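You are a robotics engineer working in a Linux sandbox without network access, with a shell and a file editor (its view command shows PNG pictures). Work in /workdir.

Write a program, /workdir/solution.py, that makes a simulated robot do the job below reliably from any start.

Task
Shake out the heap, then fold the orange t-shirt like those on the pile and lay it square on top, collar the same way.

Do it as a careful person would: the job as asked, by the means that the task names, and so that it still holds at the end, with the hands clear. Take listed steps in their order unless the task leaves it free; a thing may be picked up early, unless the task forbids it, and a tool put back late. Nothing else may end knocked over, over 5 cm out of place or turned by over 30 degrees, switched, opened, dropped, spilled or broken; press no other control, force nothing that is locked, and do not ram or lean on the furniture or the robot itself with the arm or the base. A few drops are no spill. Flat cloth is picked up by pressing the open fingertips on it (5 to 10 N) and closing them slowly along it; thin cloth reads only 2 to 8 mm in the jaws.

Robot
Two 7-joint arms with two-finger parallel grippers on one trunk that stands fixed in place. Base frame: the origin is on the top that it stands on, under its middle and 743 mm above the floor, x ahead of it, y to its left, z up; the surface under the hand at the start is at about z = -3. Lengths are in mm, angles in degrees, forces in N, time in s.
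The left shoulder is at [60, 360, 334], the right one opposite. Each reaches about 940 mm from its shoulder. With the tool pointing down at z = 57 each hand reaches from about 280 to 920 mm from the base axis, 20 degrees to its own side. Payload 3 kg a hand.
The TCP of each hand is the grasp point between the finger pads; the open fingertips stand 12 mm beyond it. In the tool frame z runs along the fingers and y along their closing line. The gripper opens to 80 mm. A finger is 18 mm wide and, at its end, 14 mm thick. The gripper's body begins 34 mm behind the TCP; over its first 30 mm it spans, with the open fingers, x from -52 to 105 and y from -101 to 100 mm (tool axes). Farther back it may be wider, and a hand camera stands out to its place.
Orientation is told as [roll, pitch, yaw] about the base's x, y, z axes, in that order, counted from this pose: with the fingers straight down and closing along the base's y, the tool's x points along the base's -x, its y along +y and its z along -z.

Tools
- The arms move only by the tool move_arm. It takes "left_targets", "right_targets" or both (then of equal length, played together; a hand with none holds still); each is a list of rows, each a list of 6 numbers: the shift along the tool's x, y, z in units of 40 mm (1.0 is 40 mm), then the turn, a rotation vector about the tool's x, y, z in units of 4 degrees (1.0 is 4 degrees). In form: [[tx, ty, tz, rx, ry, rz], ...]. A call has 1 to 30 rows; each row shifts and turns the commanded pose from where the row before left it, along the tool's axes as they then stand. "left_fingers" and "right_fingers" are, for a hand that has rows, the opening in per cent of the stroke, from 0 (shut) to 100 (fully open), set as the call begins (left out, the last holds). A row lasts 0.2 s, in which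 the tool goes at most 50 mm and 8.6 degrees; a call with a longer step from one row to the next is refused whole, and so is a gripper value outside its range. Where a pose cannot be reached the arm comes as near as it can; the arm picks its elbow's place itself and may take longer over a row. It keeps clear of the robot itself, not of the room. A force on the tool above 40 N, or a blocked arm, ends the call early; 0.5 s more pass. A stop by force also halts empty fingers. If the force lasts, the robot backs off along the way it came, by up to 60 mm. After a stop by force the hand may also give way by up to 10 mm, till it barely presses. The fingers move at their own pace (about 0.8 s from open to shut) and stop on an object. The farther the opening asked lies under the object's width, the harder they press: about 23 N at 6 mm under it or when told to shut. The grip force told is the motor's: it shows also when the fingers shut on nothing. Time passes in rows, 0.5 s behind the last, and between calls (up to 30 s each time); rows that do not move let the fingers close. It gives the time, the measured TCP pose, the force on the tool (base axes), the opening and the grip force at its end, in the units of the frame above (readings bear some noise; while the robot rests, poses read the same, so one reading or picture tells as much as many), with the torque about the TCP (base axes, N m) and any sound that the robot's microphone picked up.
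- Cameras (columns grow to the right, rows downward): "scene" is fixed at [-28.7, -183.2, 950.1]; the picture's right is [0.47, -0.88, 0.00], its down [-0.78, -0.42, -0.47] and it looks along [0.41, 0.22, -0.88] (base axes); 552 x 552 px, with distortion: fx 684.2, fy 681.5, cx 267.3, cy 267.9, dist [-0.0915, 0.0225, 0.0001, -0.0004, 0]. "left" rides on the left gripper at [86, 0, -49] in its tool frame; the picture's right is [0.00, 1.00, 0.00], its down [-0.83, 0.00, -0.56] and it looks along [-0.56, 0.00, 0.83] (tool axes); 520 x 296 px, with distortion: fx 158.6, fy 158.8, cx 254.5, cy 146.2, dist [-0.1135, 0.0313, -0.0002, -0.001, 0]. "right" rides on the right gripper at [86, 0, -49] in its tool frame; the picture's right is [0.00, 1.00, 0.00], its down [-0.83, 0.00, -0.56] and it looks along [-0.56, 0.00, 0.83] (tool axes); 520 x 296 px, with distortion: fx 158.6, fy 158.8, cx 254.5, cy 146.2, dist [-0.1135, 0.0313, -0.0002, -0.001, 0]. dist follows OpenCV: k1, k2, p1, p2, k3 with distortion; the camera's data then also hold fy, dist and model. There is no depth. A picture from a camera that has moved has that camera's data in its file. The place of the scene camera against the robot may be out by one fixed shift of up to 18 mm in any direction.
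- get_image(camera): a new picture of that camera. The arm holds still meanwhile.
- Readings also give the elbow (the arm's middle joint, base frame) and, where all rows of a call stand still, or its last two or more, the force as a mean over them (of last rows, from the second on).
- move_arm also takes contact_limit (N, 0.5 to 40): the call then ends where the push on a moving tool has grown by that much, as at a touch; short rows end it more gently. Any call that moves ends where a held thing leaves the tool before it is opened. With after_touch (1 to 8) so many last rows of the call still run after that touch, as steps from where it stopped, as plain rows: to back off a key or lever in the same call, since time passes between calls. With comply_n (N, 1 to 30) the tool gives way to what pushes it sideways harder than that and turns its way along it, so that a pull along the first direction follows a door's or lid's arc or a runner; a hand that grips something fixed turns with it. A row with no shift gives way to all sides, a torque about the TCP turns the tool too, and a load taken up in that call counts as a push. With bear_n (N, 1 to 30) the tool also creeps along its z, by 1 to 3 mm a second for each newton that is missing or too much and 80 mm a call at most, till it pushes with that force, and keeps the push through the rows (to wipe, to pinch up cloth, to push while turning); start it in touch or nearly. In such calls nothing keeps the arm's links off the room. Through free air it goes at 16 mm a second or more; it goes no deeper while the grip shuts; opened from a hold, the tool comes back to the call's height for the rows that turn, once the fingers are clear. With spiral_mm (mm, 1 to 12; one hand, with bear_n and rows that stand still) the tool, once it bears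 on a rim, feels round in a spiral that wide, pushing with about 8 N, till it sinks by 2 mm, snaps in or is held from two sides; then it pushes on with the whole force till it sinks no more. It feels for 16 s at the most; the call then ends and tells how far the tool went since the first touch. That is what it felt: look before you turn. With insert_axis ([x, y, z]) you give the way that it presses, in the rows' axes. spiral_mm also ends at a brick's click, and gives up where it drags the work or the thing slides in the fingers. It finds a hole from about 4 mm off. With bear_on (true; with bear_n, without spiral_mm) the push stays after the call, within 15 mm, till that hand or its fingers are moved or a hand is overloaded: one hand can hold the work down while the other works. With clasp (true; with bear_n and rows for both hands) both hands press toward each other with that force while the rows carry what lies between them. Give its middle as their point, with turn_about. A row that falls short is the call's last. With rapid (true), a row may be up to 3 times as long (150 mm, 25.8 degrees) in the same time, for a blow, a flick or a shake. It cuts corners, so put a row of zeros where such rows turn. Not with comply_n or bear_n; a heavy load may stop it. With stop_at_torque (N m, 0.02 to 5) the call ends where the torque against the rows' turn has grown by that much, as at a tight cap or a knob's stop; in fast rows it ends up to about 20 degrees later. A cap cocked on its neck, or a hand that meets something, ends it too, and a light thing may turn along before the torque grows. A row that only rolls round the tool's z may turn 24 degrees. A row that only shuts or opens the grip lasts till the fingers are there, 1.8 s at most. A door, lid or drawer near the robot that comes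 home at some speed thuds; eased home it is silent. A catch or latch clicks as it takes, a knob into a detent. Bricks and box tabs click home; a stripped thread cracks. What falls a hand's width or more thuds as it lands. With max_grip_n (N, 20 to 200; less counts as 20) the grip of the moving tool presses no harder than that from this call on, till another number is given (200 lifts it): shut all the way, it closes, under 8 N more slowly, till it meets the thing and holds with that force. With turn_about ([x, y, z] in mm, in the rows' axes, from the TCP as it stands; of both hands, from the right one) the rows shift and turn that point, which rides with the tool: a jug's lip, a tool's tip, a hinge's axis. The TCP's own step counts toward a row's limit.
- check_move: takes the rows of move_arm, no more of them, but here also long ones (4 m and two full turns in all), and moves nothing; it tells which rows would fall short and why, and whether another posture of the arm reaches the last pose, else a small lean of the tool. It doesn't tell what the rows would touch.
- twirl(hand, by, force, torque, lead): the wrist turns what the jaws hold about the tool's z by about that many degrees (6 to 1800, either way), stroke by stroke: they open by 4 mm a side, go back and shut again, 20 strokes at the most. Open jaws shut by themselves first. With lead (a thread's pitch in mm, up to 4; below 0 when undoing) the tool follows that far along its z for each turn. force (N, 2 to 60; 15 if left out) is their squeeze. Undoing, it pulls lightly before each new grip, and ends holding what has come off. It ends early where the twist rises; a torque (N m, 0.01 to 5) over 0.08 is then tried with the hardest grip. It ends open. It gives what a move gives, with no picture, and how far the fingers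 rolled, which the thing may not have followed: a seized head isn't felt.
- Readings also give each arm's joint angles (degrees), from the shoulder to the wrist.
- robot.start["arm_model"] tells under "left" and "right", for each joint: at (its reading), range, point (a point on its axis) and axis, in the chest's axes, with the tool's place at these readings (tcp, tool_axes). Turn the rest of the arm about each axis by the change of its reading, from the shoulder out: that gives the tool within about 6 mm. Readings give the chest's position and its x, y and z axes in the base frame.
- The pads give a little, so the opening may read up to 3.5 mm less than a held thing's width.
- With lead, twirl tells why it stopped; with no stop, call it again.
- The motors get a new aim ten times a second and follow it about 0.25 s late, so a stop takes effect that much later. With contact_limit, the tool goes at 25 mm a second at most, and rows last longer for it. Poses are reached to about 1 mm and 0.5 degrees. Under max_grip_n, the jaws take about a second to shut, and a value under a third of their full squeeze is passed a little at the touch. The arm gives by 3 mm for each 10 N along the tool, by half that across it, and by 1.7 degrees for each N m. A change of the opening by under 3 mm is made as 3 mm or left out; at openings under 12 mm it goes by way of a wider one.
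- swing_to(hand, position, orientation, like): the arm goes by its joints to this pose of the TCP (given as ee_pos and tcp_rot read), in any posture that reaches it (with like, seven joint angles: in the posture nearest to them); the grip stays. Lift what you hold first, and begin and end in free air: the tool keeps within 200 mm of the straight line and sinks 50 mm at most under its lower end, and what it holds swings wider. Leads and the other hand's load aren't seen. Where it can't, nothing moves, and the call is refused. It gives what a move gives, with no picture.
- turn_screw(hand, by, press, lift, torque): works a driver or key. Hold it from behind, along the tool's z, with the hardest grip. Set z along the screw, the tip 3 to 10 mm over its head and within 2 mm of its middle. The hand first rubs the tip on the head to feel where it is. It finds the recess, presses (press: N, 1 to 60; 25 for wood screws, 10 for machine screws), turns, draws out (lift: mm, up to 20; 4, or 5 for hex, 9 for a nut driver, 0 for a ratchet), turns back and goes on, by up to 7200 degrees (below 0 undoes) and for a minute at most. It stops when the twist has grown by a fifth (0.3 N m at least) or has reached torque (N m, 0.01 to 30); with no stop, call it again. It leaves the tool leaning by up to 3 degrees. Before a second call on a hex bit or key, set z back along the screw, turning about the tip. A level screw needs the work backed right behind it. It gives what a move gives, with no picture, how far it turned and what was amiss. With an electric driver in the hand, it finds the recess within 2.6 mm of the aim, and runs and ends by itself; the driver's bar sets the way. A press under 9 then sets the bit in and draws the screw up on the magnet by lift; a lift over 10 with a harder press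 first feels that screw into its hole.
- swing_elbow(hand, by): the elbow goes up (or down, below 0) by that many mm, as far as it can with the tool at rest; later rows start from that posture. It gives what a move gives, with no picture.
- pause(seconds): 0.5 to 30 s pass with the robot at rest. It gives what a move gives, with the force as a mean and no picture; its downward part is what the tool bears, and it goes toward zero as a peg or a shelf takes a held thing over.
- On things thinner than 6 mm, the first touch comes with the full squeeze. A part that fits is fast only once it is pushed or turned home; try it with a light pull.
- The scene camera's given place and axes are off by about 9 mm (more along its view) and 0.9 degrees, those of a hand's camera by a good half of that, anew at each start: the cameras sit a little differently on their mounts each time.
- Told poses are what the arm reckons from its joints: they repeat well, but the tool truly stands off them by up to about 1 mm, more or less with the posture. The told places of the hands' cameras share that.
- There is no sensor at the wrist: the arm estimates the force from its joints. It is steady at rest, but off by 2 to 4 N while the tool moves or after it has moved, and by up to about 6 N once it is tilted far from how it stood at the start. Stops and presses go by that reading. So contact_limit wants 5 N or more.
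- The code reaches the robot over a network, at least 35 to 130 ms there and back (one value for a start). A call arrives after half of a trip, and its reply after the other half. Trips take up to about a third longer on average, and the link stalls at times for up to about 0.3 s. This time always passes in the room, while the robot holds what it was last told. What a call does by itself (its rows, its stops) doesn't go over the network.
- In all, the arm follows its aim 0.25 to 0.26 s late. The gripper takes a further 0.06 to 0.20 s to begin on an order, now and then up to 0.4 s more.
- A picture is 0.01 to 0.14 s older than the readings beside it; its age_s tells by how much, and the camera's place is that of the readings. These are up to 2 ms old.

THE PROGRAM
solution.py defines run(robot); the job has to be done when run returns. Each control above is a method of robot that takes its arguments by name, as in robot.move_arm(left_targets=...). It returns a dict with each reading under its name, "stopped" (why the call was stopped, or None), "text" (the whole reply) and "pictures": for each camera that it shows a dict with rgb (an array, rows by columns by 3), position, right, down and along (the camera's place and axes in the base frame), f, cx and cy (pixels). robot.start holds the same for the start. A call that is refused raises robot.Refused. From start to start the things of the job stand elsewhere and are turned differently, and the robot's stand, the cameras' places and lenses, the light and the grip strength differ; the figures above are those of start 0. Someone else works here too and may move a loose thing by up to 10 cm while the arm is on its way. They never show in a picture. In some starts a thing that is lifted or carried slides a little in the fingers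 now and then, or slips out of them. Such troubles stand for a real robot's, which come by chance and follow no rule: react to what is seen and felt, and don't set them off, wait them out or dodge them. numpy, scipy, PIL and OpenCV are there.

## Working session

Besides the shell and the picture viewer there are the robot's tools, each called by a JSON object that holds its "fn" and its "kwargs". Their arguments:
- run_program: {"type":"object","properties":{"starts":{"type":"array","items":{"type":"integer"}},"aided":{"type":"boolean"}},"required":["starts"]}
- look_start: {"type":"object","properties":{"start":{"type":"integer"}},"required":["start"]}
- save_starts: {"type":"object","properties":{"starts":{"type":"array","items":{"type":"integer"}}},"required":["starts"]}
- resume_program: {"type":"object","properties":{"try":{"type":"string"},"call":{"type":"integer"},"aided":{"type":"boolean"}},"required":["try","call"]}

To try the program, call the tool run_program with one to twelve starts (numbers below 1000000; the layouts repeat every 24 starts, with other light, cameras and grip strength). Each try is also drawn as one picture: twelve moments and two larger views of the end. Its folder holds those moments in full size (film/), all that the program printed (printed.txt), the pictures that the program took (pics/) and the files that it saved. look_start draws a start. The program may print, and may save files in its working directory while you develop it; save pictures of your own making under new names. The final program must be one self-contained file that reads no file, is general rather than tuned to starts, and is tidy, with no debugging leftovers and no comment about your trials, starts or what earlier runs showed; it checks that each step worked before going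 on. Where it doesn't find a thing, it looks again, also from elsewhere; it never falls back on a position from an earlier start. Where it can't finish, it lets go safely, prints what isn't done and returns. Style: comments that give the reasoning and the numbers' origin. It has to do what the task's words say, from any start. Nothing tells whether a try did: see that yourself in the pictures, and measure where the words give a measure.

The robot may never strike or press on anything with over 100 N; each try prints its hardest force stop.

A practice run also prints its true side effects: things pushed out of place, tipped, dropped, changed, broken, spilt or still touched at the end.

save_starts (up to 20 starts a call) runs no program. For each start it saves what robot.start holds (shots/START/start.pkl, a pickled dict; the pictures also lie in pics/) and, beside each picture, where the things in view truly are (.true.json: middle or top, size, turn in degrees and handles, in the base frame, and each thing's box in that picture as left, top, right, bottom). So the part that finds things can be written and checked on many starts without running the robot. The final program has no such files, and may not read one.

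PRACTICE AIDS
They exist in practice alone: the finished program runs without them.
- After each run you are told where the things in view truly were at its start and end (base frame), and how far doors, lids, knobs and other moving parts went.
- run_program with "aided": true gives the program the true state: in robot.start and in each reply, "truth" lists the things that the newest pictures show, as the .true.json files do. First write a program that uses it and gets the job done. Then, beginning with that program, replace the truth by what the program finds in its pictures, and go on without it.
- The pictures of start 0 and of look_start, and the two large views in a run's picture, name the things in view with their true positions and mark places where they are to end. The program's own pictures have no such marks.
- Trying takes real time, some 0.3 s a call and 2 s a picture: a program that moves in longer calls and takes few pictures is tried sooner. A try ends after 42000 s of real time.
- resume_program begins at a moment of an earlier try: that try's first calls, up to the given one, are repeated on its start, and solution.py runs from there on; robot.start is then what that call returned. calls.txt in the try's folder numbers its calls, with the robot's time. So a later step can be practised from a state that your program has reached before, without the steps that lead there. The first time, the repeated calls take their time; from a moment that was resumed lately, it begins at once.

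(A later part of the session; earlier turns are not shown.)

View /tmp/a.png

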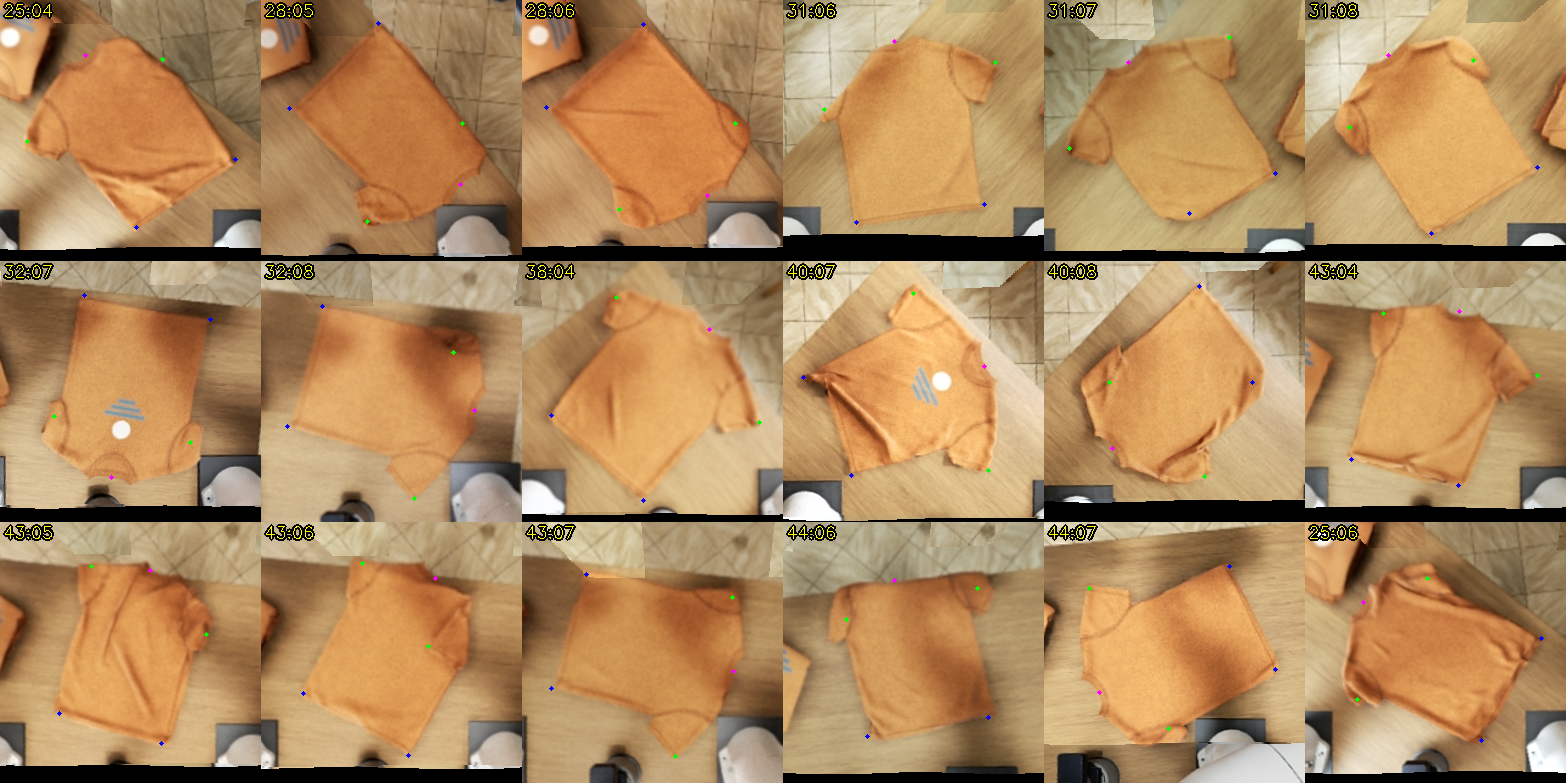

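```bash
cd /workdir && grep "PLANS\|eased\|CHECK\|READY\|SWING" runs/038_start36/log.txt | cut -c1-170 | sed -n 1,32p; echo; bash dev/lg.sh < runs/038_start44/log.txt | grep -A12 "PRINT" | cut -c1-420; REACH=560 python3 dev/show.py /tmp/a.png 4 330 runs/038_start36:1,2,3,4
```

```text
[27s] PLANS 60 [-28.7 -32.4 -34.2 -34.8 -37.4 -46.5]
[28s] eased -12 [] ['right'] [38.   7.9 15.4] mastR@0=7 jointR@0=9 arms@12=15
[35s] READY -29 ['right'] mastR@0=7 jointR@0=9 arms@12=15
[395s] PLANS 50 [-73.6 -75.2 -77.4 -79.6 -82.7 -85.7]
[396s] eased -52 [] ['left', 'right'] [21.9 38.  32. ] mastL@6=-22 fingr@0=-2 jointL@0=15
[403s] CHECK left hand would fall short: row 12, 13, 14, 15, 16, 17, 18, 19, 20, 21, 22 (row 12: the arm would meet the robot's body; short by 28.0 mm and 15.0 degrees; a
[403s] eased -100 [] ['left', 'right'] [27.5 35.3 33. ] mastL@6=-22 fingr@0=-2 jointL@0=34
[406s] CHECK left hand would fall short: row 11, 12, 13, 14, 15, 16, 17, 18, 19, 20 (row 11: the arm would meet the robot's body; short by 9.0 mm and 9.0 degrees; another
[406s] eased -27 [] ['right', 'left'] [42.5 18.1 25.1] mastL@11=-9 fingr@0=-2 jointR@12=14
[412s] CHECK left hand would fall short: row 18, 19, 20, 21, 22, 23, 24, 25 (row 18: the arm would meet the robot's body; short by 19.0 mm and 5.0 degrees; no clear postu
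[414s] eased -70 [] ['right', 'left'] [56.3 21.6 34.5] mastL@11=-10 fingr@0=-2 jointL@0=35
[416s] CHECK left hand would fall short: row 18, 19, 20, 21, 22, 23, 24, 25 (row 18: the arm would meet the robot's body; short by 8.0 mm and 3.0 degrees; no clear postur
[417s] eased -31 [] ['right', 'left'] [25.  19.5 24. ] mastL@12=-22 fingr@0=-2 jointL@11=15
[419s] CHECK left hand would fall short: row 21, 22, 23 (row 21: the arm would meet the robot's body; short by 20.0 mm and 5.0 degrees; no clear posture reaches the last 
[421s] eased -72 [] ['right', 'left'] [57.3 23.7 35.2] mastL@12=-22 fingr@0=-2 selfR@12=25
[423s] CHECK left hand would fall short: row 20, 21, 22, 23, 24 (row 20: the arm would meet the robot's body; short by 18.0 mm and 10.0 degrees; no clear posture reaches 
[424s] eased -35 [] ['right', 'left'] [24.5 14.7 25.5] mastL@12=-27 fingr@0=-2 jointL@12=13
[426s] eased -74 [] ['right', 'left'] [46.4 21.6 33. ] mastL@12=-28 fingr@0=-2 jointL@0=34
[428s] eased -67 [] ['left', 'right'] [20.6 22.9 43.2] mastR@12=-16 arms@3=-13 fingl@0=-2
[443s] CHECK left hand would fall short: row 8 (row 8: the arm would meet the other arm; short by 64.0 mm and 6.0 degrees; another posture of the arm reaches the last pos
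[445s] eased -157 [] ['left', 'right'] [21.9 25.3 46.5] arms@3=-21 mastR@12=-16 fingl@0=-2
[450s] CHECK right hand would fall short: row 17, 18, 19, 20, 21, 22, 23 (row 17: the arm would meet the robot's body; short by 28.0 mm and 7.0 degrees; no clear posture 
[453s] eased -65 [] ['left', 'right'] [13.4 15.4 41.3] mastR@11=-26 arms@3=-14 fingl@0=-2
[453s] eased -159 [] ['left', 'right'] [ 9.9 14.6 43.9] mastR@11=-26 arms@8=-19 fingl@0=-2
[455s] eased -77 [] ['left', 'right'] [ 7.9 16.9 48.3] arms@3=-29 mastR@11=-24 fingl@0=-2
[456s] eased -151 [] ['left', 'right'] [10.2 21.9 39.9] arms@3=-23 mastR@11=-17 fingl@0=-2
[461s] CHECK left hand would fall short: row 8, 9 (row 8: the arm would meet the other arm; short by 9.0 mm and 1.0 degrees; another posture of the arm reaches the last p
[463s] PLANS 60 [29.8 29.8 29.5 14.4  9.6  9.6]
[463s] eased -1 [] ['left'] [0.1 4.6 1.3] fingl@0=14 jointL@12=27 nearl@12=40
[474s] READY 30 ['left'] fingl@0=14 jointL@12=27 nearl@12=40
[826s] PLANS 50 [-23.  -23.5 -24.1 -25.2 -27.6 -29.4]
[829s] eased -19 [] ['right', 'left'] [ 8.4 35.9 25.7] mastR@4=11 arms@8=13 farl@6=27

PRINT (([-13.4, 10.1]),-2.0)
READY -48 ['left'] pilel@2=70 farl@0=80 jointL@0=80
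t=464.2 slide>press 6 80 l:[513.3,-190.2,33.6,-27.4,-0.2,-0.1] F[-0.6,-1.1,1.5] w79.8
t=467.4 press>touch 27 None  stopped in row 13 (left hand): the force on the tool changed by as much as was asked; the l:[513.2,-190.1,19.9,-27.4,-0.3,0.1] F[0.7,-1.1,3.0] w79.8
t=473.9 line_up>slide 30 None l:[472.4,-157.5,19.6,-102.4,-0.2,0.1] F[2.2,-1.3,3.9] w79.8
t=480.5 line_up>slide 30 None l:[428.4,-136.0,19.3,-181.1,-0.1,0.1] F[1.3,-1.3,4.7] w79.8
t=482.9 line_up>slide 9 None l:[414.3,-131.2,19.4,-204.3,-0.2,0.0] F[1.8,-1.9,3.4] w79.8
t=484.4 slide>rise 5 None l:[413.8,-130.3,148.9,-204.4,-0.2,-0.1] F[0.5,-0.7,1.0] w79.8
SLID (([-135.3, 7. ]),-177.0)
LOOK 14
STACK (([1.3,2.8]),7.0) (([-149.6, 311.8]),6.5) 326.2
READY -1 ['left','right'] arms@5=12 nearr@2=14 jointR@2=14
t=500.5 pinch>press 6 40 l:[535.5,-77.4,33.8,-107.3,-11.8,-5.0] F[0.2,-1.9,1.0] w56.4 r:[481.5,-247.9,32.6,72.7,-12.0,4.8] F[1.0,-2.1,0.0] w52.0
```

View /tmp/a.png

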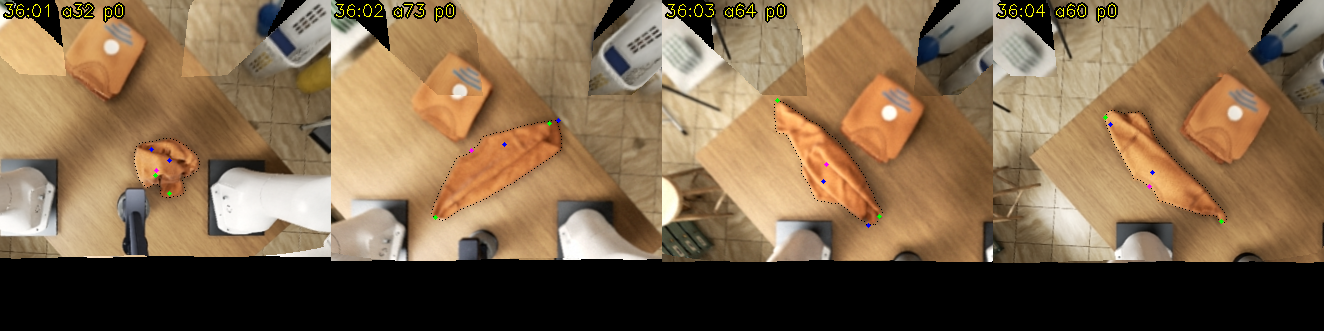

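```bash
cd /workdir && ls shots | tr '\n' ' '; cat dev/sim.py dev/simhook.py dev/simshow.py dev/fake.py; bash dev/lg.sh < runs/038_start44/log.txt | grep -A24 "PRINT" | tail -12 | cut -c1-520
```

```text
0 1 10 11 12 13 14 15 16 17 18 19 2 20 21 22 23 3 4 5 6 7 8 9 # offline: kinematic robot + idealised cloth, to test the planners on all layouts
import sys,os,time,pickle; sys.path.insert(0,'/workdir/dev')
from fake import Fake
import numpy as np
def go(n):
    os.makedirs(f'/tmp/f_start{n}',exist_ok=True); os.chdir(f'/tmp/f_start{n}')
    src=open('/workdir/dev/sol.py').read()+open('/workdir/dev/hook.py').read()+open('/workdir/dev/simhook.py').read()
    open('s.py','w').write(src); g={}; exec(compile(src,f'/tmp/f_start{n}/s.py','exec'),g); t=time.time(); g['run'](Fake(int(n)%24))
    return '%s %ds '%(n,time.time()-t)+' '.join(g['OUT'])
if __name__=='__main__':
    from multiprocessing import Pool
    for r in Pool(2).imap(go,sys.argv[1:]): print(r)

TR=[]; OUT=[]; ST={}; RNG=np.random.default_rng(startno())
def print(*a): OUT.append('<'+' '.join(map(str,a)).split(':')[-1][:30]+'>') if 'is folded and lies' not in a[0] else 0
_log=log
def log(*a):
    _log(*a)
    if a[0]=='READY': OUT.append(traceback.extract_stack()[-4].name[:2]+str(a[1]))
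def dump(s): pass
def _survey(self):
    to,ta,po,pa=pickle.load(open('/workdir/dev/lay.pkl','rb'))[startno()%24]
    self.table=Frame(to,ta); self.room=Room(self.table,Frame(po,pa)); self.last_seen=self.room.middle; self.cameras={h:None for h in HANDS}
    import json; c=json.load(open(f'/workdir/shots/{startno()%24}/pics/000_scene.true.json'))['things'][0]['centre'][:2]
    ST.update(pts=c+Grid((0,0),90,3).xy.reshape(-1,2),front=False)
Job.survey=_survey; View=lambda *a:None; Job.check_pile=lambda *a:None
find_print=lambda v,z,g,r:g.moved(RNG.normal(size=2)*3,RNG.normal())
def _lk(self,spot,closely=False):
    self.view_closely(spot) if closely else self.view_widely(spot)
    g=Grid(self.table.origin,760,3); m=np.zeros(g.shape,bool); m[tuple(np.int32(g.index(ST['pts']).round()).T)]=1; m=~opened(~m,3)
    c=Cloth(g,m,m*1.); c.shows_print=lambda:ST['front']; TR.append(('c',c.edge)); pickle.dump(TR,open('tr.pkl','wb')); return c
Job.look=_lk
def pts(shape): return shape.grid.xy[shape.depth_map>0]
_see=Job.see
def _see2(self,shape,guess): ST.update(pts=guess.to_base(pts(shape)),front=False); return _see(self,shape,guess)
Job.see=_see2
_sl=Job.shake_and_lay
def _sl2(self,ways,opening):
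    _sl(self,ways,opening); W=list(ways.values()); m=np.mean(W,0); f=Frame(m[-2,:2],angle_of(m[-1,:2]-m[-2,:2])); OUT[-1]={60:'T',50:'E',40:'G'}[opening]+OUT[-1][2:]
    if opening==60:
        s=Shape(np.array([[15,10],[-380,90],[-530,RNG.uniform(-60,60)],[-400,-90],[15,-10.]])); ST.update(pts=f.to_base(pts(s)),front=False); return
    if opening==50:
        a,b=np.array([[345,-250],[345,250.]]) if RNG.random()<.25 else np.array([[10,167],[350,-250.]])[::RNG.choice([1,-1])]
        if (FLAT.middle-a)@heading(angle_of(a-b)-90)>0: a,b=a*MIRROR,b*MIRROR
        ST['front']=RNG.random()<.5
    else:
        W.sort(key=lambda w:-f.to_local(w[-2,:2])[1]); P=pts(FLAT); P=P[(FLAT.depth(P)<24)&((abs(P[:,1])>120)&(abs(P[:,0]-180)>130))]
        a,b=(P[norm(ST['lie'].place(P)-w[0,:2]).argmin()] for w in W)
        if (FLAT.middle-a)@heading(angle_of(a-b)-90)>0: a,b=a*MIRROR,b*MIRROR; ST['front']=not ST['front']
        OUT[-1]+='hds'[int(a[0]>200)+int(b[0]>200)]
    t=angle_of(a-b)-90; fr=f.moved(*Frame((a+b)/2,t).offset_of(Frame((0,0),0)))
    ST['lie']=Lie([*fr.to_base(FLAT.middle),fr.angle,t,(a-FLAT.middle)@heading(t) if opening==50 else 999]); ST['pts']=ST['lie'].place(pts(FLAT))
Job.shake_and_lay=_sl2

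_gr=Job.get_ready
def get_ready(self,*a):
    w=_gr(self,*a)
    if w: TR.append(('w',w))
    return w
Job.get_ready=get_ready
# simshow.py out cols size N.. : outlines of the offline runs
import sys,pickle; sys.path.insert(0,'/workdir/dev')
from sol import *
from tile import tile
size=int(sys.argv[3]); ims=[]
for n in sys.argv[4:]:
    to,ta,po,pa=pickle.load(open('/workdir/dev/lay.pkl','rb'))[int(n)%24]
    g=Grid((300,0),760,1520/size); im=np.full(g.shape+(3,),255,np.uint8)
    def pl(p,col,closed=True,t=1): cv2.polylines(im,[np.int32(g.index(p)[:,::-1]*16)],closed,col,t,cv2.LINE_AA,4)
    pl(Frame(to,ta).to_base(box(-600,600,-400,400)),(0,0,0)); P=Frame(po,pa); pl(P.to_base(PILE_OUTLINE),(0,0,0),t=2); pl(P.to_base([[0,0],[130,0]]),(0,0,0),t=2)
    for f in ROBOT_FEET: pl(f,(90,90,90))
    T=[e for k,e in pickle.load(open(f'/tmp/f_start{n}/tr.pkl','rb')) if k=='c']
    for e in T:
        a=cv2.contourArea(np.float32(e)); 
        col=(200,200,200) if e is T[0] else (0,0,255) if a>160000 else (0,160,0) if a>120000 else (255,0,0) if a>90000 else (200,0,200)
        pl(e,col)
    ims.append(np.ascontiguousarray(im[::-1,::-1]))
tile(ims,int(sys.argv[2]),sys.argv[1],sys.argv[4:])
# kinematic stand-in for the robot, to catch errors offline
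import sys,pickle,numpy as np
from scipy.spatial.transform import Rotation as Rot
sys.path.insert(0,'/workdir/dev')
from geo import *
class Fake:
    class Refused(Exception): pass
    def __init__(s,n):
        s.start=pickle.load(open(f'/workdir/shots/{n}/start.pkl','rb')); s.r=dict(s.start); P=survey(n)
        s.pics={'left':[P[i] for i in (0,2,4)],'right':[P[i] for i in (1,3,5)]}; s.k={'left':0,'right':0}
    def get_image(s,camera):
        import os
        if camera=='scene': return {'pictures':s.start['pictures']}
        if os.environ.get('LOOK'): return {'pictures':{camera:pickle.load(open('/workdir/runs/'+os.environ['LOOK'],'rb'))['views'][camera=='right'][0]}}
        k=s.k[camera]; s.k[camera]+=1
        return {'pictures':{camera:s.pics[camera][k if k<3 else 0]}}
    def check_move(s,**a): return {'text':'every row is in reach'}
    def swing_elbow(s,hand,by): return s.r
    def swing_to(s,hand,position,orientation,like):
        r=s.r=dict(s.r); r[hand+'_ee_pos']=position; r[hand+'_tcp_rot']=orientation; return r
    def move_arm(s,**a):
        r=s.r=dict(s.r); D=np.diag([-1.,1,-1]); lim=3 if a.get('rapid') else 1
        for h in('left','right'):
            if h+'_targets' not in a: continue
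            p=np.array(r[h+'_ee_pos']); R=Rot.from_euler('xyz',r[h+'_tcp_rot'],degrees=True).as_matrix()@D
            for row in np.array(a[h+'_targets'],float):
                if np.linalg.norm(row[:3])*40>50*lim or np.linalg.norm(row[3:])*4>8.6*lim: raise s.Refused(str(row))
                p=p+R@row[:3]*40; R=R@Rot.from_rotvec(row[3:]*4,degrees=True).as_matrix()
            n=len(a[h+'_targets']); p[2]=max(p[2],11)
            r[h+'_ee_pos']=p.round(1).tolist(); r[h+'_tcp_rot']=Rot.from_matrix(R@D).as_euler('xyz',degrees=True).tolist()
            r[h+'_contact_force']=[0,0,7*(p[2]<12)]
            if h+'_fingers' in a: r[h+'_gripper_width']=max(4,a[h+'_fingers']*.8)
        r['t']=round(r['t']+n*.2+.6,1)
        return r
if __name__=='__main__':
    import os,time
    for n in sys.argv[1:]:
        os.makedirs(f'/tmp/f_start{n}',exist_ok=True); os.chdir(f'/tmp/f_start{n}')
        g={}; exec(compile(open('/workdir/solution.py').read(),'/workdir/solution.py','exec'),g); t=time.time(); print(n,end=' '); g['run'](Fake(int(n)%24)); print(round(time.time()-t,1))
t=504.3 press>touch 27 None  STOP16l the force on the tool cha l:[536.0,-76.8,15.2,-107.3,-11.8,-4.8] F[-0.1,-2.1,3.7] w39.8 r:[481.7,-247.8,13.1,72.6,-11.8,5.3] F[0.3,-3.1,2.0] w39.8
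t=505.8 press>touch 14 None  stopped in row 5 (right hand): the force on the tool changed by as much as was asked; the r:[481.9,-247.7,12.2,72.6,-11.8,5.3] F[-0.9,-3.1,4.4] w39.8
t=506.8 carry>pinch 2 0  l:[526.5,-73.8,16.1,-107.2,-11.8,-4.8] F[0.5,-1.2,3.7] w23.7 r:[471.8,-243.7,12.4,72.4,-11.7,5.2] F[0.3,-2.8,4.5] w24.2
t=507.6 pinch>stay 1 None l:[526.1,-73.8,16.2,-107.1,-11.8,-5.0] F[-0.3,-0.7,3.7] w9.2 r:[472.2,-244.7,13.0,72.7,-11.7,4.9] F[1.2,-2.8,4.2] w10.3
t=513.7 carry>bear 28 None l:[279.7,365.7,311.8,-114.0,-11.8,-0.3] F[1.0,-1.6,-0.4] w0.0 r:[210.1,201.8,314.3,67.8,-12.9,4.1] F[-0.5,-3.3,-1.0] w5.8
SWING right [210.1 201.8 314.3 67.8 -12.9 4.1] it found no way there; nothing moved
SWING right [210.1 201.8 314.3 67.8 -12.9 4.1] it found no way there; nothing moved
SWING right [210.1 201.8 314.3 67.8 -12.9 4.1] it found no way there; nothing moved
t=521.4 let_go>stay 1 40.0 l:[400.4,479.7,399.9,0.0,0.0,0.0] F[0.3,-0.3,0.8] w40.0 r:[409.8,104.5,314.1,45.9,-12.8,4.3] F[-0.4,-2.0,-0.4] w39.6
t=522.3 let_go>rise 1 None l:[400.4,479.7,400.0,0.0,0.0,0.0] F[0.3,-0.3,0.7] w40.0 r:[409.8,104.5,314.1,45.9,-12.8,4.3] F[-0.4,-2.0,-0.3] w39.6
t=523.1 let_go>stay 1 40.0 l:[400.4,479.7,400.0,0.0,0.0,0.0] F[0.3,-0.4,0.7] w40.0 r:[409.8,104.5,314.1,45.9,-12.8,4.3] F[-0.3,-2.0,-0.4] w39.6
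t=523.8 let_go>rise 1 None l:[400.4,479.7,400.0,0.0,0.0,0.0] F[0.4,-0.4,0.7] w40.0 r:[409.8,104.5,314.1,45.9,-12.8,4.3] F[-0.4,-1.9,-0.3] w39.6
```

{"fn": "save_starts", "kwargs": {"starts": [300,301,302,303,304,305,306,307,308,309,310,311,312,313,314,315,316,317,318,319]}}

```text
shots/300: start.pkl, pics/000_scene.true.json, pics/000_right.true.json, pics/000_left.true.json
shots/301: start.pkl, pics/000_scene.true.json, pics/000_right.true.json, pics/000_left.true.json
shots/302: start.pkl, pics/000_scene.true.json, pics/000_right.true.json, pics/000_left.true.json
shots/303: start.pkl, pics/000_scene.true.json, pics/000_right.true.json, pics/000_left.true.json
shots/304: start.pkl, pics/000_scene.true.json, pics/000_right.true.json, pics/000_left.true.json
shots/305: start.pkl, pics/000_scene.true.json, pics/000_right.true.json, pics/000_left.true.json
shots/306: start.pkl, pics/000_scene.true.json, pics/000_right.true.json, pics/000_left.true.json
shots/307: start.pkl, pics/000_scene.true.json, pics/000_right.true.json, pics/000_left.true.json
shots/308: start.pkl, pics/000_scene.true.json, pics/000_right.true.json, pics/000_left.true.json
shots/309: start.pkl, pics/000_scene.true.json, pics/000_right.true.json, pics/000_left.true.json
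shots/310: start.pkl, pics/000_scene.true.json, pics/000_right.true.json, pics/000_left.true.json
shots/311: start.pkl, pics/000_scene.true.json, pics/000_right.true.json, pics/000_left.true.json
shots/312: start.pkl, pics/000_scene.true.json, pics/000_right.true.json, pics/000_left.true.json
shots/313: start.pkl, pics/000_scene.true.json, pics/000_right.true.json, pics/000_left.true.json
shots/314: start.pkl, pics/000_scene.true.json, pics/000_right.true.json, pics/000_left.true.json
shots/315: start.pkl, pics/000_scene.true.json, pics/000_right.true.json, pics/000_left.true.json
shots/316: start.pkl, pics/000_scene.true.json, pics/000_right.true.json, pics/000_left.true.json
shots/317: start.pkl, pics/000_scene.true.json, pics/000_right.true.json, pics/000_left.true.json
shots/318: start.pkl, pics/000_scene.true.json, pics/000_right.true.json, pics/000_left.true.json
shots/319: start.pkl, pics/000_scene.true.json, pics/000_right.true.json, pics/000_left.true.json
```

{"fn": "save_starts", "kwargs": {"starts": [320,321,322,323,324,325,326,327,328,329,330,331,332,333,334,335,336,337,338,339]}}

```text
shots/320: start.pkl, pics/000_scene.true.json, pics/000_right.true.json, pics/000_left.true.json
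shots/321: start.pkl, pics/000_scene.true.json, pics/000_right.true.json, pics/000_left.true.json
shots/322: start.pkl, pics/000_scene.true.json, pics/000_right.true.json, pics/000_left.true.json
shots/323: start.pkl, pics/000_scene.true.json, pics/000_right.true.json, pics/000_left.true.json
shots/324: start.pkl, pics/000_scene.true.json, pics/000_right.true.json, pics/000_left.true.json
shots/325: start.pkl, pics/000_scene.true.json, pics/000_right.true.json, pics/000_left.true.json
shots/326: start.pkl, pics/000_scene.true.json, pics/000_right.true.json, pics/000_left.true.json
shots/327: start.pkl, pics/000_scene.true.json, pics/000_right.true.json, pics/000_left.true.json
shots/328: start.pkl, pics/000_scene.true.json, pics/000_right.true.json, pics/000_left.true.json
shots/329: start.pkl, pics/000_scene.true.json, pics/000_right.true.json, pics/000_left.true.json
shots/330: start.pkl, pics/000_scene.true.json, pics/000_right.true.json, pics/000_left.true.json
shots/331: start.pkl, pics/000_scene.true.json, pics/000_right.true.json, pics/000_left.true.json
shots/332: start.pkl, pics/000_scene.true.json, pics/000_right.true.json, pics/000_left.true.json
shots/333: start.pkl, pics/000_scene.true.json, pics/000_right.true.json, pics/000_left.true.json
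shots/334: start.pkl, pics/000_scene.true.json, pics/000_right.true.json, pics/000_left.true.json
shots/335: start.pkl, pics/000_scene.true.json, pics/000_right.true.json, pics/000_left.true.json
shots/336: start.pkl, pics/000_scene.true.json, pics/000_right.true.json, pics/000_left.true.json
shots/337: start.pkl, pics/000_scene.true.json, pics/000_right.true.json, pics/000_left.true.json
shots/338: start.pkl, pics/000_scene.true.json, pics/000_right.true.json, pics/000_left.true.json
shots/339: start.pkl, pics/000_scene.true.json, pics/000_right.true.json, pics/000_left.true.json
```

```bash
cd /workdir && cat > dev/t18.py <<'E'
import json,glob,numpy as np,pickle,collections
L=collections.defaultdict(list)
for d in sorted(glob.glob('shots/*'),key=lambda d:int(d.split('/')[1])):
    n=int(d.split('/')[1]); T={}
    for f in glob.glob(d+'/pics/*.true.json'):
        for t in json.load(open(f))['things']: T['s' if t['name']=='orange t-shirt' else 'p' if t['centre'][2]>15 else 'l']=t
    p=T.get('p'); s=T.get('s')
    L[n%24].append('%d:'%n+('(%d,%d,%d)'%(*p['centre'][:2],p.get('yaw',p.get('turn',0))) if p else '?')+('s%d,%d'%tuple(s['centre'][:2]) if s else ''))
for k in range(24): print(k,' '.join(L[k]))
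E
python3 dev/t18.py
```

```text
0 0:(526,-571,-57)s198,-199 312:?s351,-211 336:(526,-571,-57)s198,-199
1 1:(597,203,65)s239,-25 313:(597,202,65)s239,-25 337:(597,202,65)s239,-25
2 2:?s412,-149 314:?s412,-149 338:?s412,-149
3 3:(677,173,50)s258,10 315:(677,173,50)s258,10 339:(677,173,50)s258,10
4 4:(592,191,18)s207,-22 316:(592,191,18)s207,-22
5 5:?s223,96 317:?s223,96
6 6:(583,147,60)s199,-14 318:?s89,144
7 7:(435,-476,-23)s146,-155 319:(435,-476,-23)s146,-155
8 8:(389,258,101)s152,-62 320:(389,258,101)s152,-62
9 9:(338,277,116)s162,-93 321:(338,277,116)s162,-94
10 10:(697,143,33)s205,128 322:(697,143,33)s205,128
11 11:?s330,77 323:?s330,77
12 12:(582,227,56)s219,35 300:(582,227,56)s219,35 324:(582,227,56)s219,35
13 13:(652,106,56)s227,31 301:(652,106,56)s227,31 325:(652,106,56)s227,31
14 14:?s139,68 302:?s139,68 326:?s139,68
15 15:?s200,131 303:?s200,131 327:?s200,131
16 16:?s265,100 304:?s265,100 328:?s195,28
17 17:?s299,53 305:(634,355,52)s136,138 329:?s299,53
18 18:?s296,52 306:?s296,52 330:?s296,52
19 19:(400,371,62)s182,-45 307:(400,371,62)s182,-45 331:(400,371,62)s182,-45
20 20:(372,256,84)s285,-222 308:?s285,-222 332:?s285,-222
21 21:(301,408,116)s191,-36 309:(301,408,116)s191,-36 333:?s191,-36
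22 22:?s214,36 310:?s214,36 334:?s214,36
23 23:(332,-363,-52)s167,23 311:(332,-363,-52)s167,23 335:(332,-363,-52)s167,23
```

```bash
cd /workdir && cat > dev/t19.py <<'E'
import glob,pickle,numpy as np
for d in sorted(glob.glob('runs/0*')):
    fs=sorted(glob.glob(d+'/look*.pkl'))
    if len(fs)<2: continue
    P=[(f[-6:-4],pickle.load(open(f,'rb')).get('truth',{})) for f in fs]
    P=[(k,t['pile']['centre']) for k,t in P if isinstance(t,dict) and t.get('pile')]
    j=[(b[0],int(np.linalg.norm(np.subtract(a[1],b[1])))) for a,b in zip(P,P[1:]) if np.linalg.norm(np.subtract(a[1],b[1]))>6]
    if j: print(d,j)
E
python3 dev/t19.py; ls runs | wc -l; ls runs/038_start44; grep -il "someone\|moved by" runs/*/printed.txt | head; cat runs/038_start44/printed.txt | tail -20 | cut -c1-300; python3 - <<'E'
import pickle
print(pickle.load(open('/workdir/runs/038_start44/look13.pkl','rb'))['truth'])
E
```

```text
runs/019_start239 [('03', 53)]
runs/024_start239 [('02', 21)]
runs/038_start31 [('15', 30)]
runs/038_start44 [('03', 39)]
144
calls.txt
film
film.png
log.txt
look01.pkl
look02.pkl
look03.pkl
look04.pkl
look05.pkl
look06.pkl
look07.pkl
look08.pkl
look09.pkl
look10.pkl
look11.pkl
look12.pkl
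look13.pkl
look14.pkl
pics
printed.txt
solution.py
Taking the shirt up again: stopped in row 7 (left hand): the force on the tool passed its limit at 40 N (the readings are from after the stop); the commanded pose is now the measured one
Beginning anew: the cloth slipped from a hand
Not done: the shirt is not folded and on the pile
{'pile': {'name': 'folded orange t-shirt', 'centre': [389.0, 220.0, 26.0], 'size': [215.0, 244.0, 21.0], 'yaw': 66.0, 'tilt': 0, 'foot_top_z': [16.0, 36.0]}, 'low': {'name': 'folded orange t-shirt', 'centre': [373.0, 283.0, 5.0], 'size': [215.0, 244.0, 21.0], 'yaw': 76.0, 'tilt': 0, 'foot_top_z': [-7.0, 17.0]}, 'shirt': {'name': 'orange t-shirt', 'centre': [517.0, -194.0, 8.0], 'corners': [[574.0, -333.0, -3.0], [661.0, -144.0, 5.0], [472.0, -48.0, 13.0], [374.0, -236.0, 4.0]], 'top_z': 32.0, 'own_corners': [[635.0, -204.0, 4.0], [582.0, -285.0, 12.0], [464.0, -259.0, 8.0], [532.0, -139.0, 3.0]], 'lies_open': 0.29, 'neck': [614.0, -249.0, 2.0]}}
```

```bash
cd /workdir && cat dev/judge.py; cat > dev/t20.py <<'E'
import sys; sys.path.insert(0,'dev')
from show import *
for f in sys.argv[1:]:
    d=loadlook(f); c=find_cloth(d['V'],d['table'],d['z'],d['pile']); t=d['truth']['shirt']; C=np.array(t['corners'])[:,:2]
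    F=Frame(C.mean(0),angle_of(C[1]-C[0])); e=F.to_local(c.edge)
    print(f[5:],'truth',np.ptp(F.to_local(C),axis=0).round(),'seen',e.min(0).round(),e.max(0).round(),np.ptp(e,axis=0).round(),'area ratio %.2f'%(c.area/np.prod(np.ptp(F.to_local(C),axis=0))),'top',t['top_z']-d['z'],'own',F.to_local(np.array(t['own_corners']+[t['neck']])[:,:2]).round().tolist())
E
python3 dev/t20.py runs/038_start44/look{07,11,12,13,14}.pkl runs/038_start31/look{08,11,12,13}.pkl runs/038_start38/look04.pkl; REACH=200 NOFIT=1 python3 dev/show.py /tmp/a.png 4 380 runs/038_start44:13,14 runs/038_start31:13,15
```

```text
import sys,pickle,glob; sys.path.insert(0,'/workdir/dev')
import numpy as np
def judge(T):
    s,p=T['shirt'],T['pile']; c=np.array(s['corners'])[:,:2]; a=np.radians(p['yaw']+90); R=np.array([[np.cos(a),np.sin(a)],[-np.sin(a),np.cos(a)]])
    l=(c-p['centre'][:2])@R.T; e=[l[1]-l[0],l[2]-l[1]]; e.sort(key=lambda v:-abs(v[0])); ang=(np.degrees(np.arctan2(e[0][1],e[0][0]))+90)%180-90
    n=(np.array(s['neck'][:2])-p['centre'][:2])@R.T
    return 'size %.0fx%.0f mid %s turn %.0f x[%.0f %.0f] y[%.0f %.0f] neck %s top %.0f open %.2f'%(np.linalg.norm(e[0]),np.linalg.norm(e[1]),l.mean(0).round(),ang,l[:,0].min(),l[:,0].max(),l[:,1].min(),l[:,1].max(),n.round(),s['top_z'],s['lies_open'])
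if __name__=='__main__':
    for f in sys.argv[1:]: print(f[5:],judge(pickle.load(open(f,'rb'))['truth']))
038_start44/look07.pkl truth [434. 415.] seen [-238. -217.] [248. 276.] [486. 494.] area ratio 0.99 top 32.7 own [[134.0, -197.0], [-169.0, -192.0], [-193.0, 136.0], [238.0, 170.0], [-26.0, 266.0]]
038_start44/look11.pkl truth [211. 463.] seen [-115. -237.] [114. 259.] [229. 496.] area ratio 1.10 top 32.7 own [[48.0, -220.0], [-41.0, -210.0], [39.0, 151.0], [-16.0, 134.0], [-4.0, 244.0]]
038_start44/look12.pkl truth [211. 463.] seen [-117. -242.] [112. 258.] [229. 500.] area ratio 1.11 top 32.7 own [[47.0, -218.0], [-43.0, -210.0], [39.0, 152.0], [-16.0, 134.0], [-4.0, 245.0]]
038_start44/look13.pkl truth [216. 222.] seen [-120. -126.] [116. 121.] [236. 247.] area ratio 1.11 top 38.7 own [[35.0, -110.0], [-60.0, -96.0], [-86.0, 22.0], [51.0, 11.0], [-14.0, -110.0]]
038_start44/look14.pkl truth [218. 227.] seen [-116. -125.] [121. 118.] [238. 243.] area ratio 1.11 top 37.7 own [[-42.0, 106.0], [54.0, 95.0], [90.0, -21.0], [-50.0, -14.0], [12.0, 106.0]]
038_start31/look08.pkl truth [407. 412.] seen [-225. -211.] [215. 275.] [440. 485.] area ratio 1.04 top 27.0 own [[180.0, -201.0], [-156.0, -201.0], [-192.0, 159.0], [187.0, 136.0], [-1.0, 269.0]]
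038_start31/look11.pkl truth [205. 463.] seen [-110. -240.] [107. 247.] [217. 488.] area ratio 1.07 top 41.0 own [[45.0, -226.0], [-46.0, -232.0], [-38.0, 148.0], [69.0, 122.0], [1.0, 242.0]]
038_start31/look12.pkl truth [200. 462.] seen [-105. -239.] [110. 247.] [214. 486.] area ratio 1.09 top 35.0 own [[44.0, -225.0], [-44.0, -230.0], [-36.0, 146.0], [74.0, 124.0], [1.0, 240.0]]
038_start31/look13.pkl truth [207. 225.] seen [-115. -136.] [110. 119.] [225. 255.] area ratio 1.11 top 43.0 own [[47.0, -100.0], [-39.0, -107.0], [-36.0, -1.0], [71.0, 5.0], [8.0, -116.0]]
038_start38/look04.pkl truth [451. 494.] seen [-290. -246.] [212. 284.] [502. 530.] area ratio 0.82 top 24.6 own [[211.0, 127.0], [150.0, -205.0], [-214.0, -225.0], [-131.0, 281.0], [-273.0, 34.0]]
```

View /tmp/a.png

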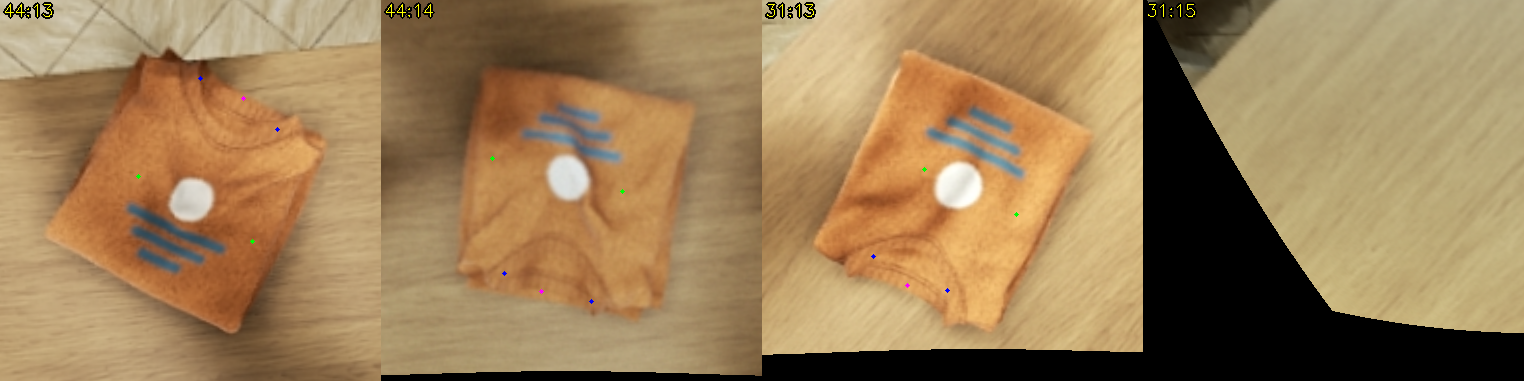

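```bash
cd /workdir
cat > /tmp/ed1.py <<'E'
import sys; sys.path.insert(0,'/workdir/dev')
from ed import *
sub(A,"EMPTY_JAWS = 1.2                          # cloth reads 2 mm or more","EMPTY_JAWS = 0.35                 # a single ply of the cloth reads twice this")
sub(A,"(20, 25, 60), (6, 16, 28))","(20, 25, 60), (EDGE_TILT, 16, 28))")
sub(A,"STROKE = 80\n","STROKE = 80\nEDGE_TILT = 4.5                   # sets one open fingertip lower by the cloth's thickness\n")
# ---- vision: cloth over the table's edge
between(S,"    def fit(self, cloth, guess):","# The flat shirt",'''    def fit(self, cloth, guess):
        return Frame.at(optimize.least_squares(
            lambda place: np.minimum(self.depth(Frame.at(place).to_local(cloth.edge)), cloth.unseen),
            guess.place, loss="cauchy", f_scale=8).x)

    def flaw(self, cloth, frame):
        """How far the cloth sticks out of this outline or falls short of it; sleeves may."""
        body = self.edge[abs(self.edge[:, 1]) <= HEM[1]]
        return max(-self.depth(frame.to_local(cloth.edge)).min(), cloth.lack(frame.to_base(body)).max())


''')
between(S,"    def __init__(self, grid, mask, orange):","    def corner(self",'''    def __init__(self, grid, mask, orange, on_table):
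        self.grid, self.mask, self.orange = grid, mask, orange
        self.depth = grid.depth_in(mask)
        self.edge = outline_points(ndimage.gaussian_filter1d(grid.outline(mask), 1.5, axis=0, mode="wrap"), 6)
        self.middle = grid.xy[mask].mean(0)
        self.area = mask.sum() * grid.cell ** 2
        # Where the outline runs along the table's edge, more cloth may hang down out of sight.
        self.unseen = OVERHANG * (grid.sample(on_table, self.edge) < BRINK)
        self.lacking = np.maximum(np.clip(on_table - BRINK, -self.depth - OVERHANG, -self.depth), 0)

    def lack(self, points):
        """How far the cloth falls short of these points."""
        return self.grid.sample(self.lacking, points)

''')
sub(S,"PACKET_THICKNESS = 16\n","PACKET_THICKNESS = 16\nOVERHANG = 70                     # so much cloth may hang over the table's edge\nBRINK = 10                        # and that edge is known to within this\n")
sub(S,"return np.concatenate([depth, np.minimum(cloth.grid.sample(cloth.depth, self.place(FLAT.edge)), 0)])","return np.concatenate([np.minimum(depth, cloth.unseen[::2]), cloth.lack(self.place(FLAT.edge))])")
sub(S,"Cloth(grid, mask, orange) if","Cloth(grid, mask, orange, on_table) if")
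E
python3 /tmp/ed1.py; grep -n "unseen" src/35_shirt.py
```

```text
17:            lambda place: np.minimum(self.depth(Frame.at(place).to_local(cloth.edge)), cloth.unseen),
51:        self.unseen = OVERHANG * (grid.sample(on_table, self.edge) < BRINK)
120:        return np.concatenate([np.minimum(depth, cloth.unseen[::2]), cloth.lack(self.place(FLAT.edge))])
```

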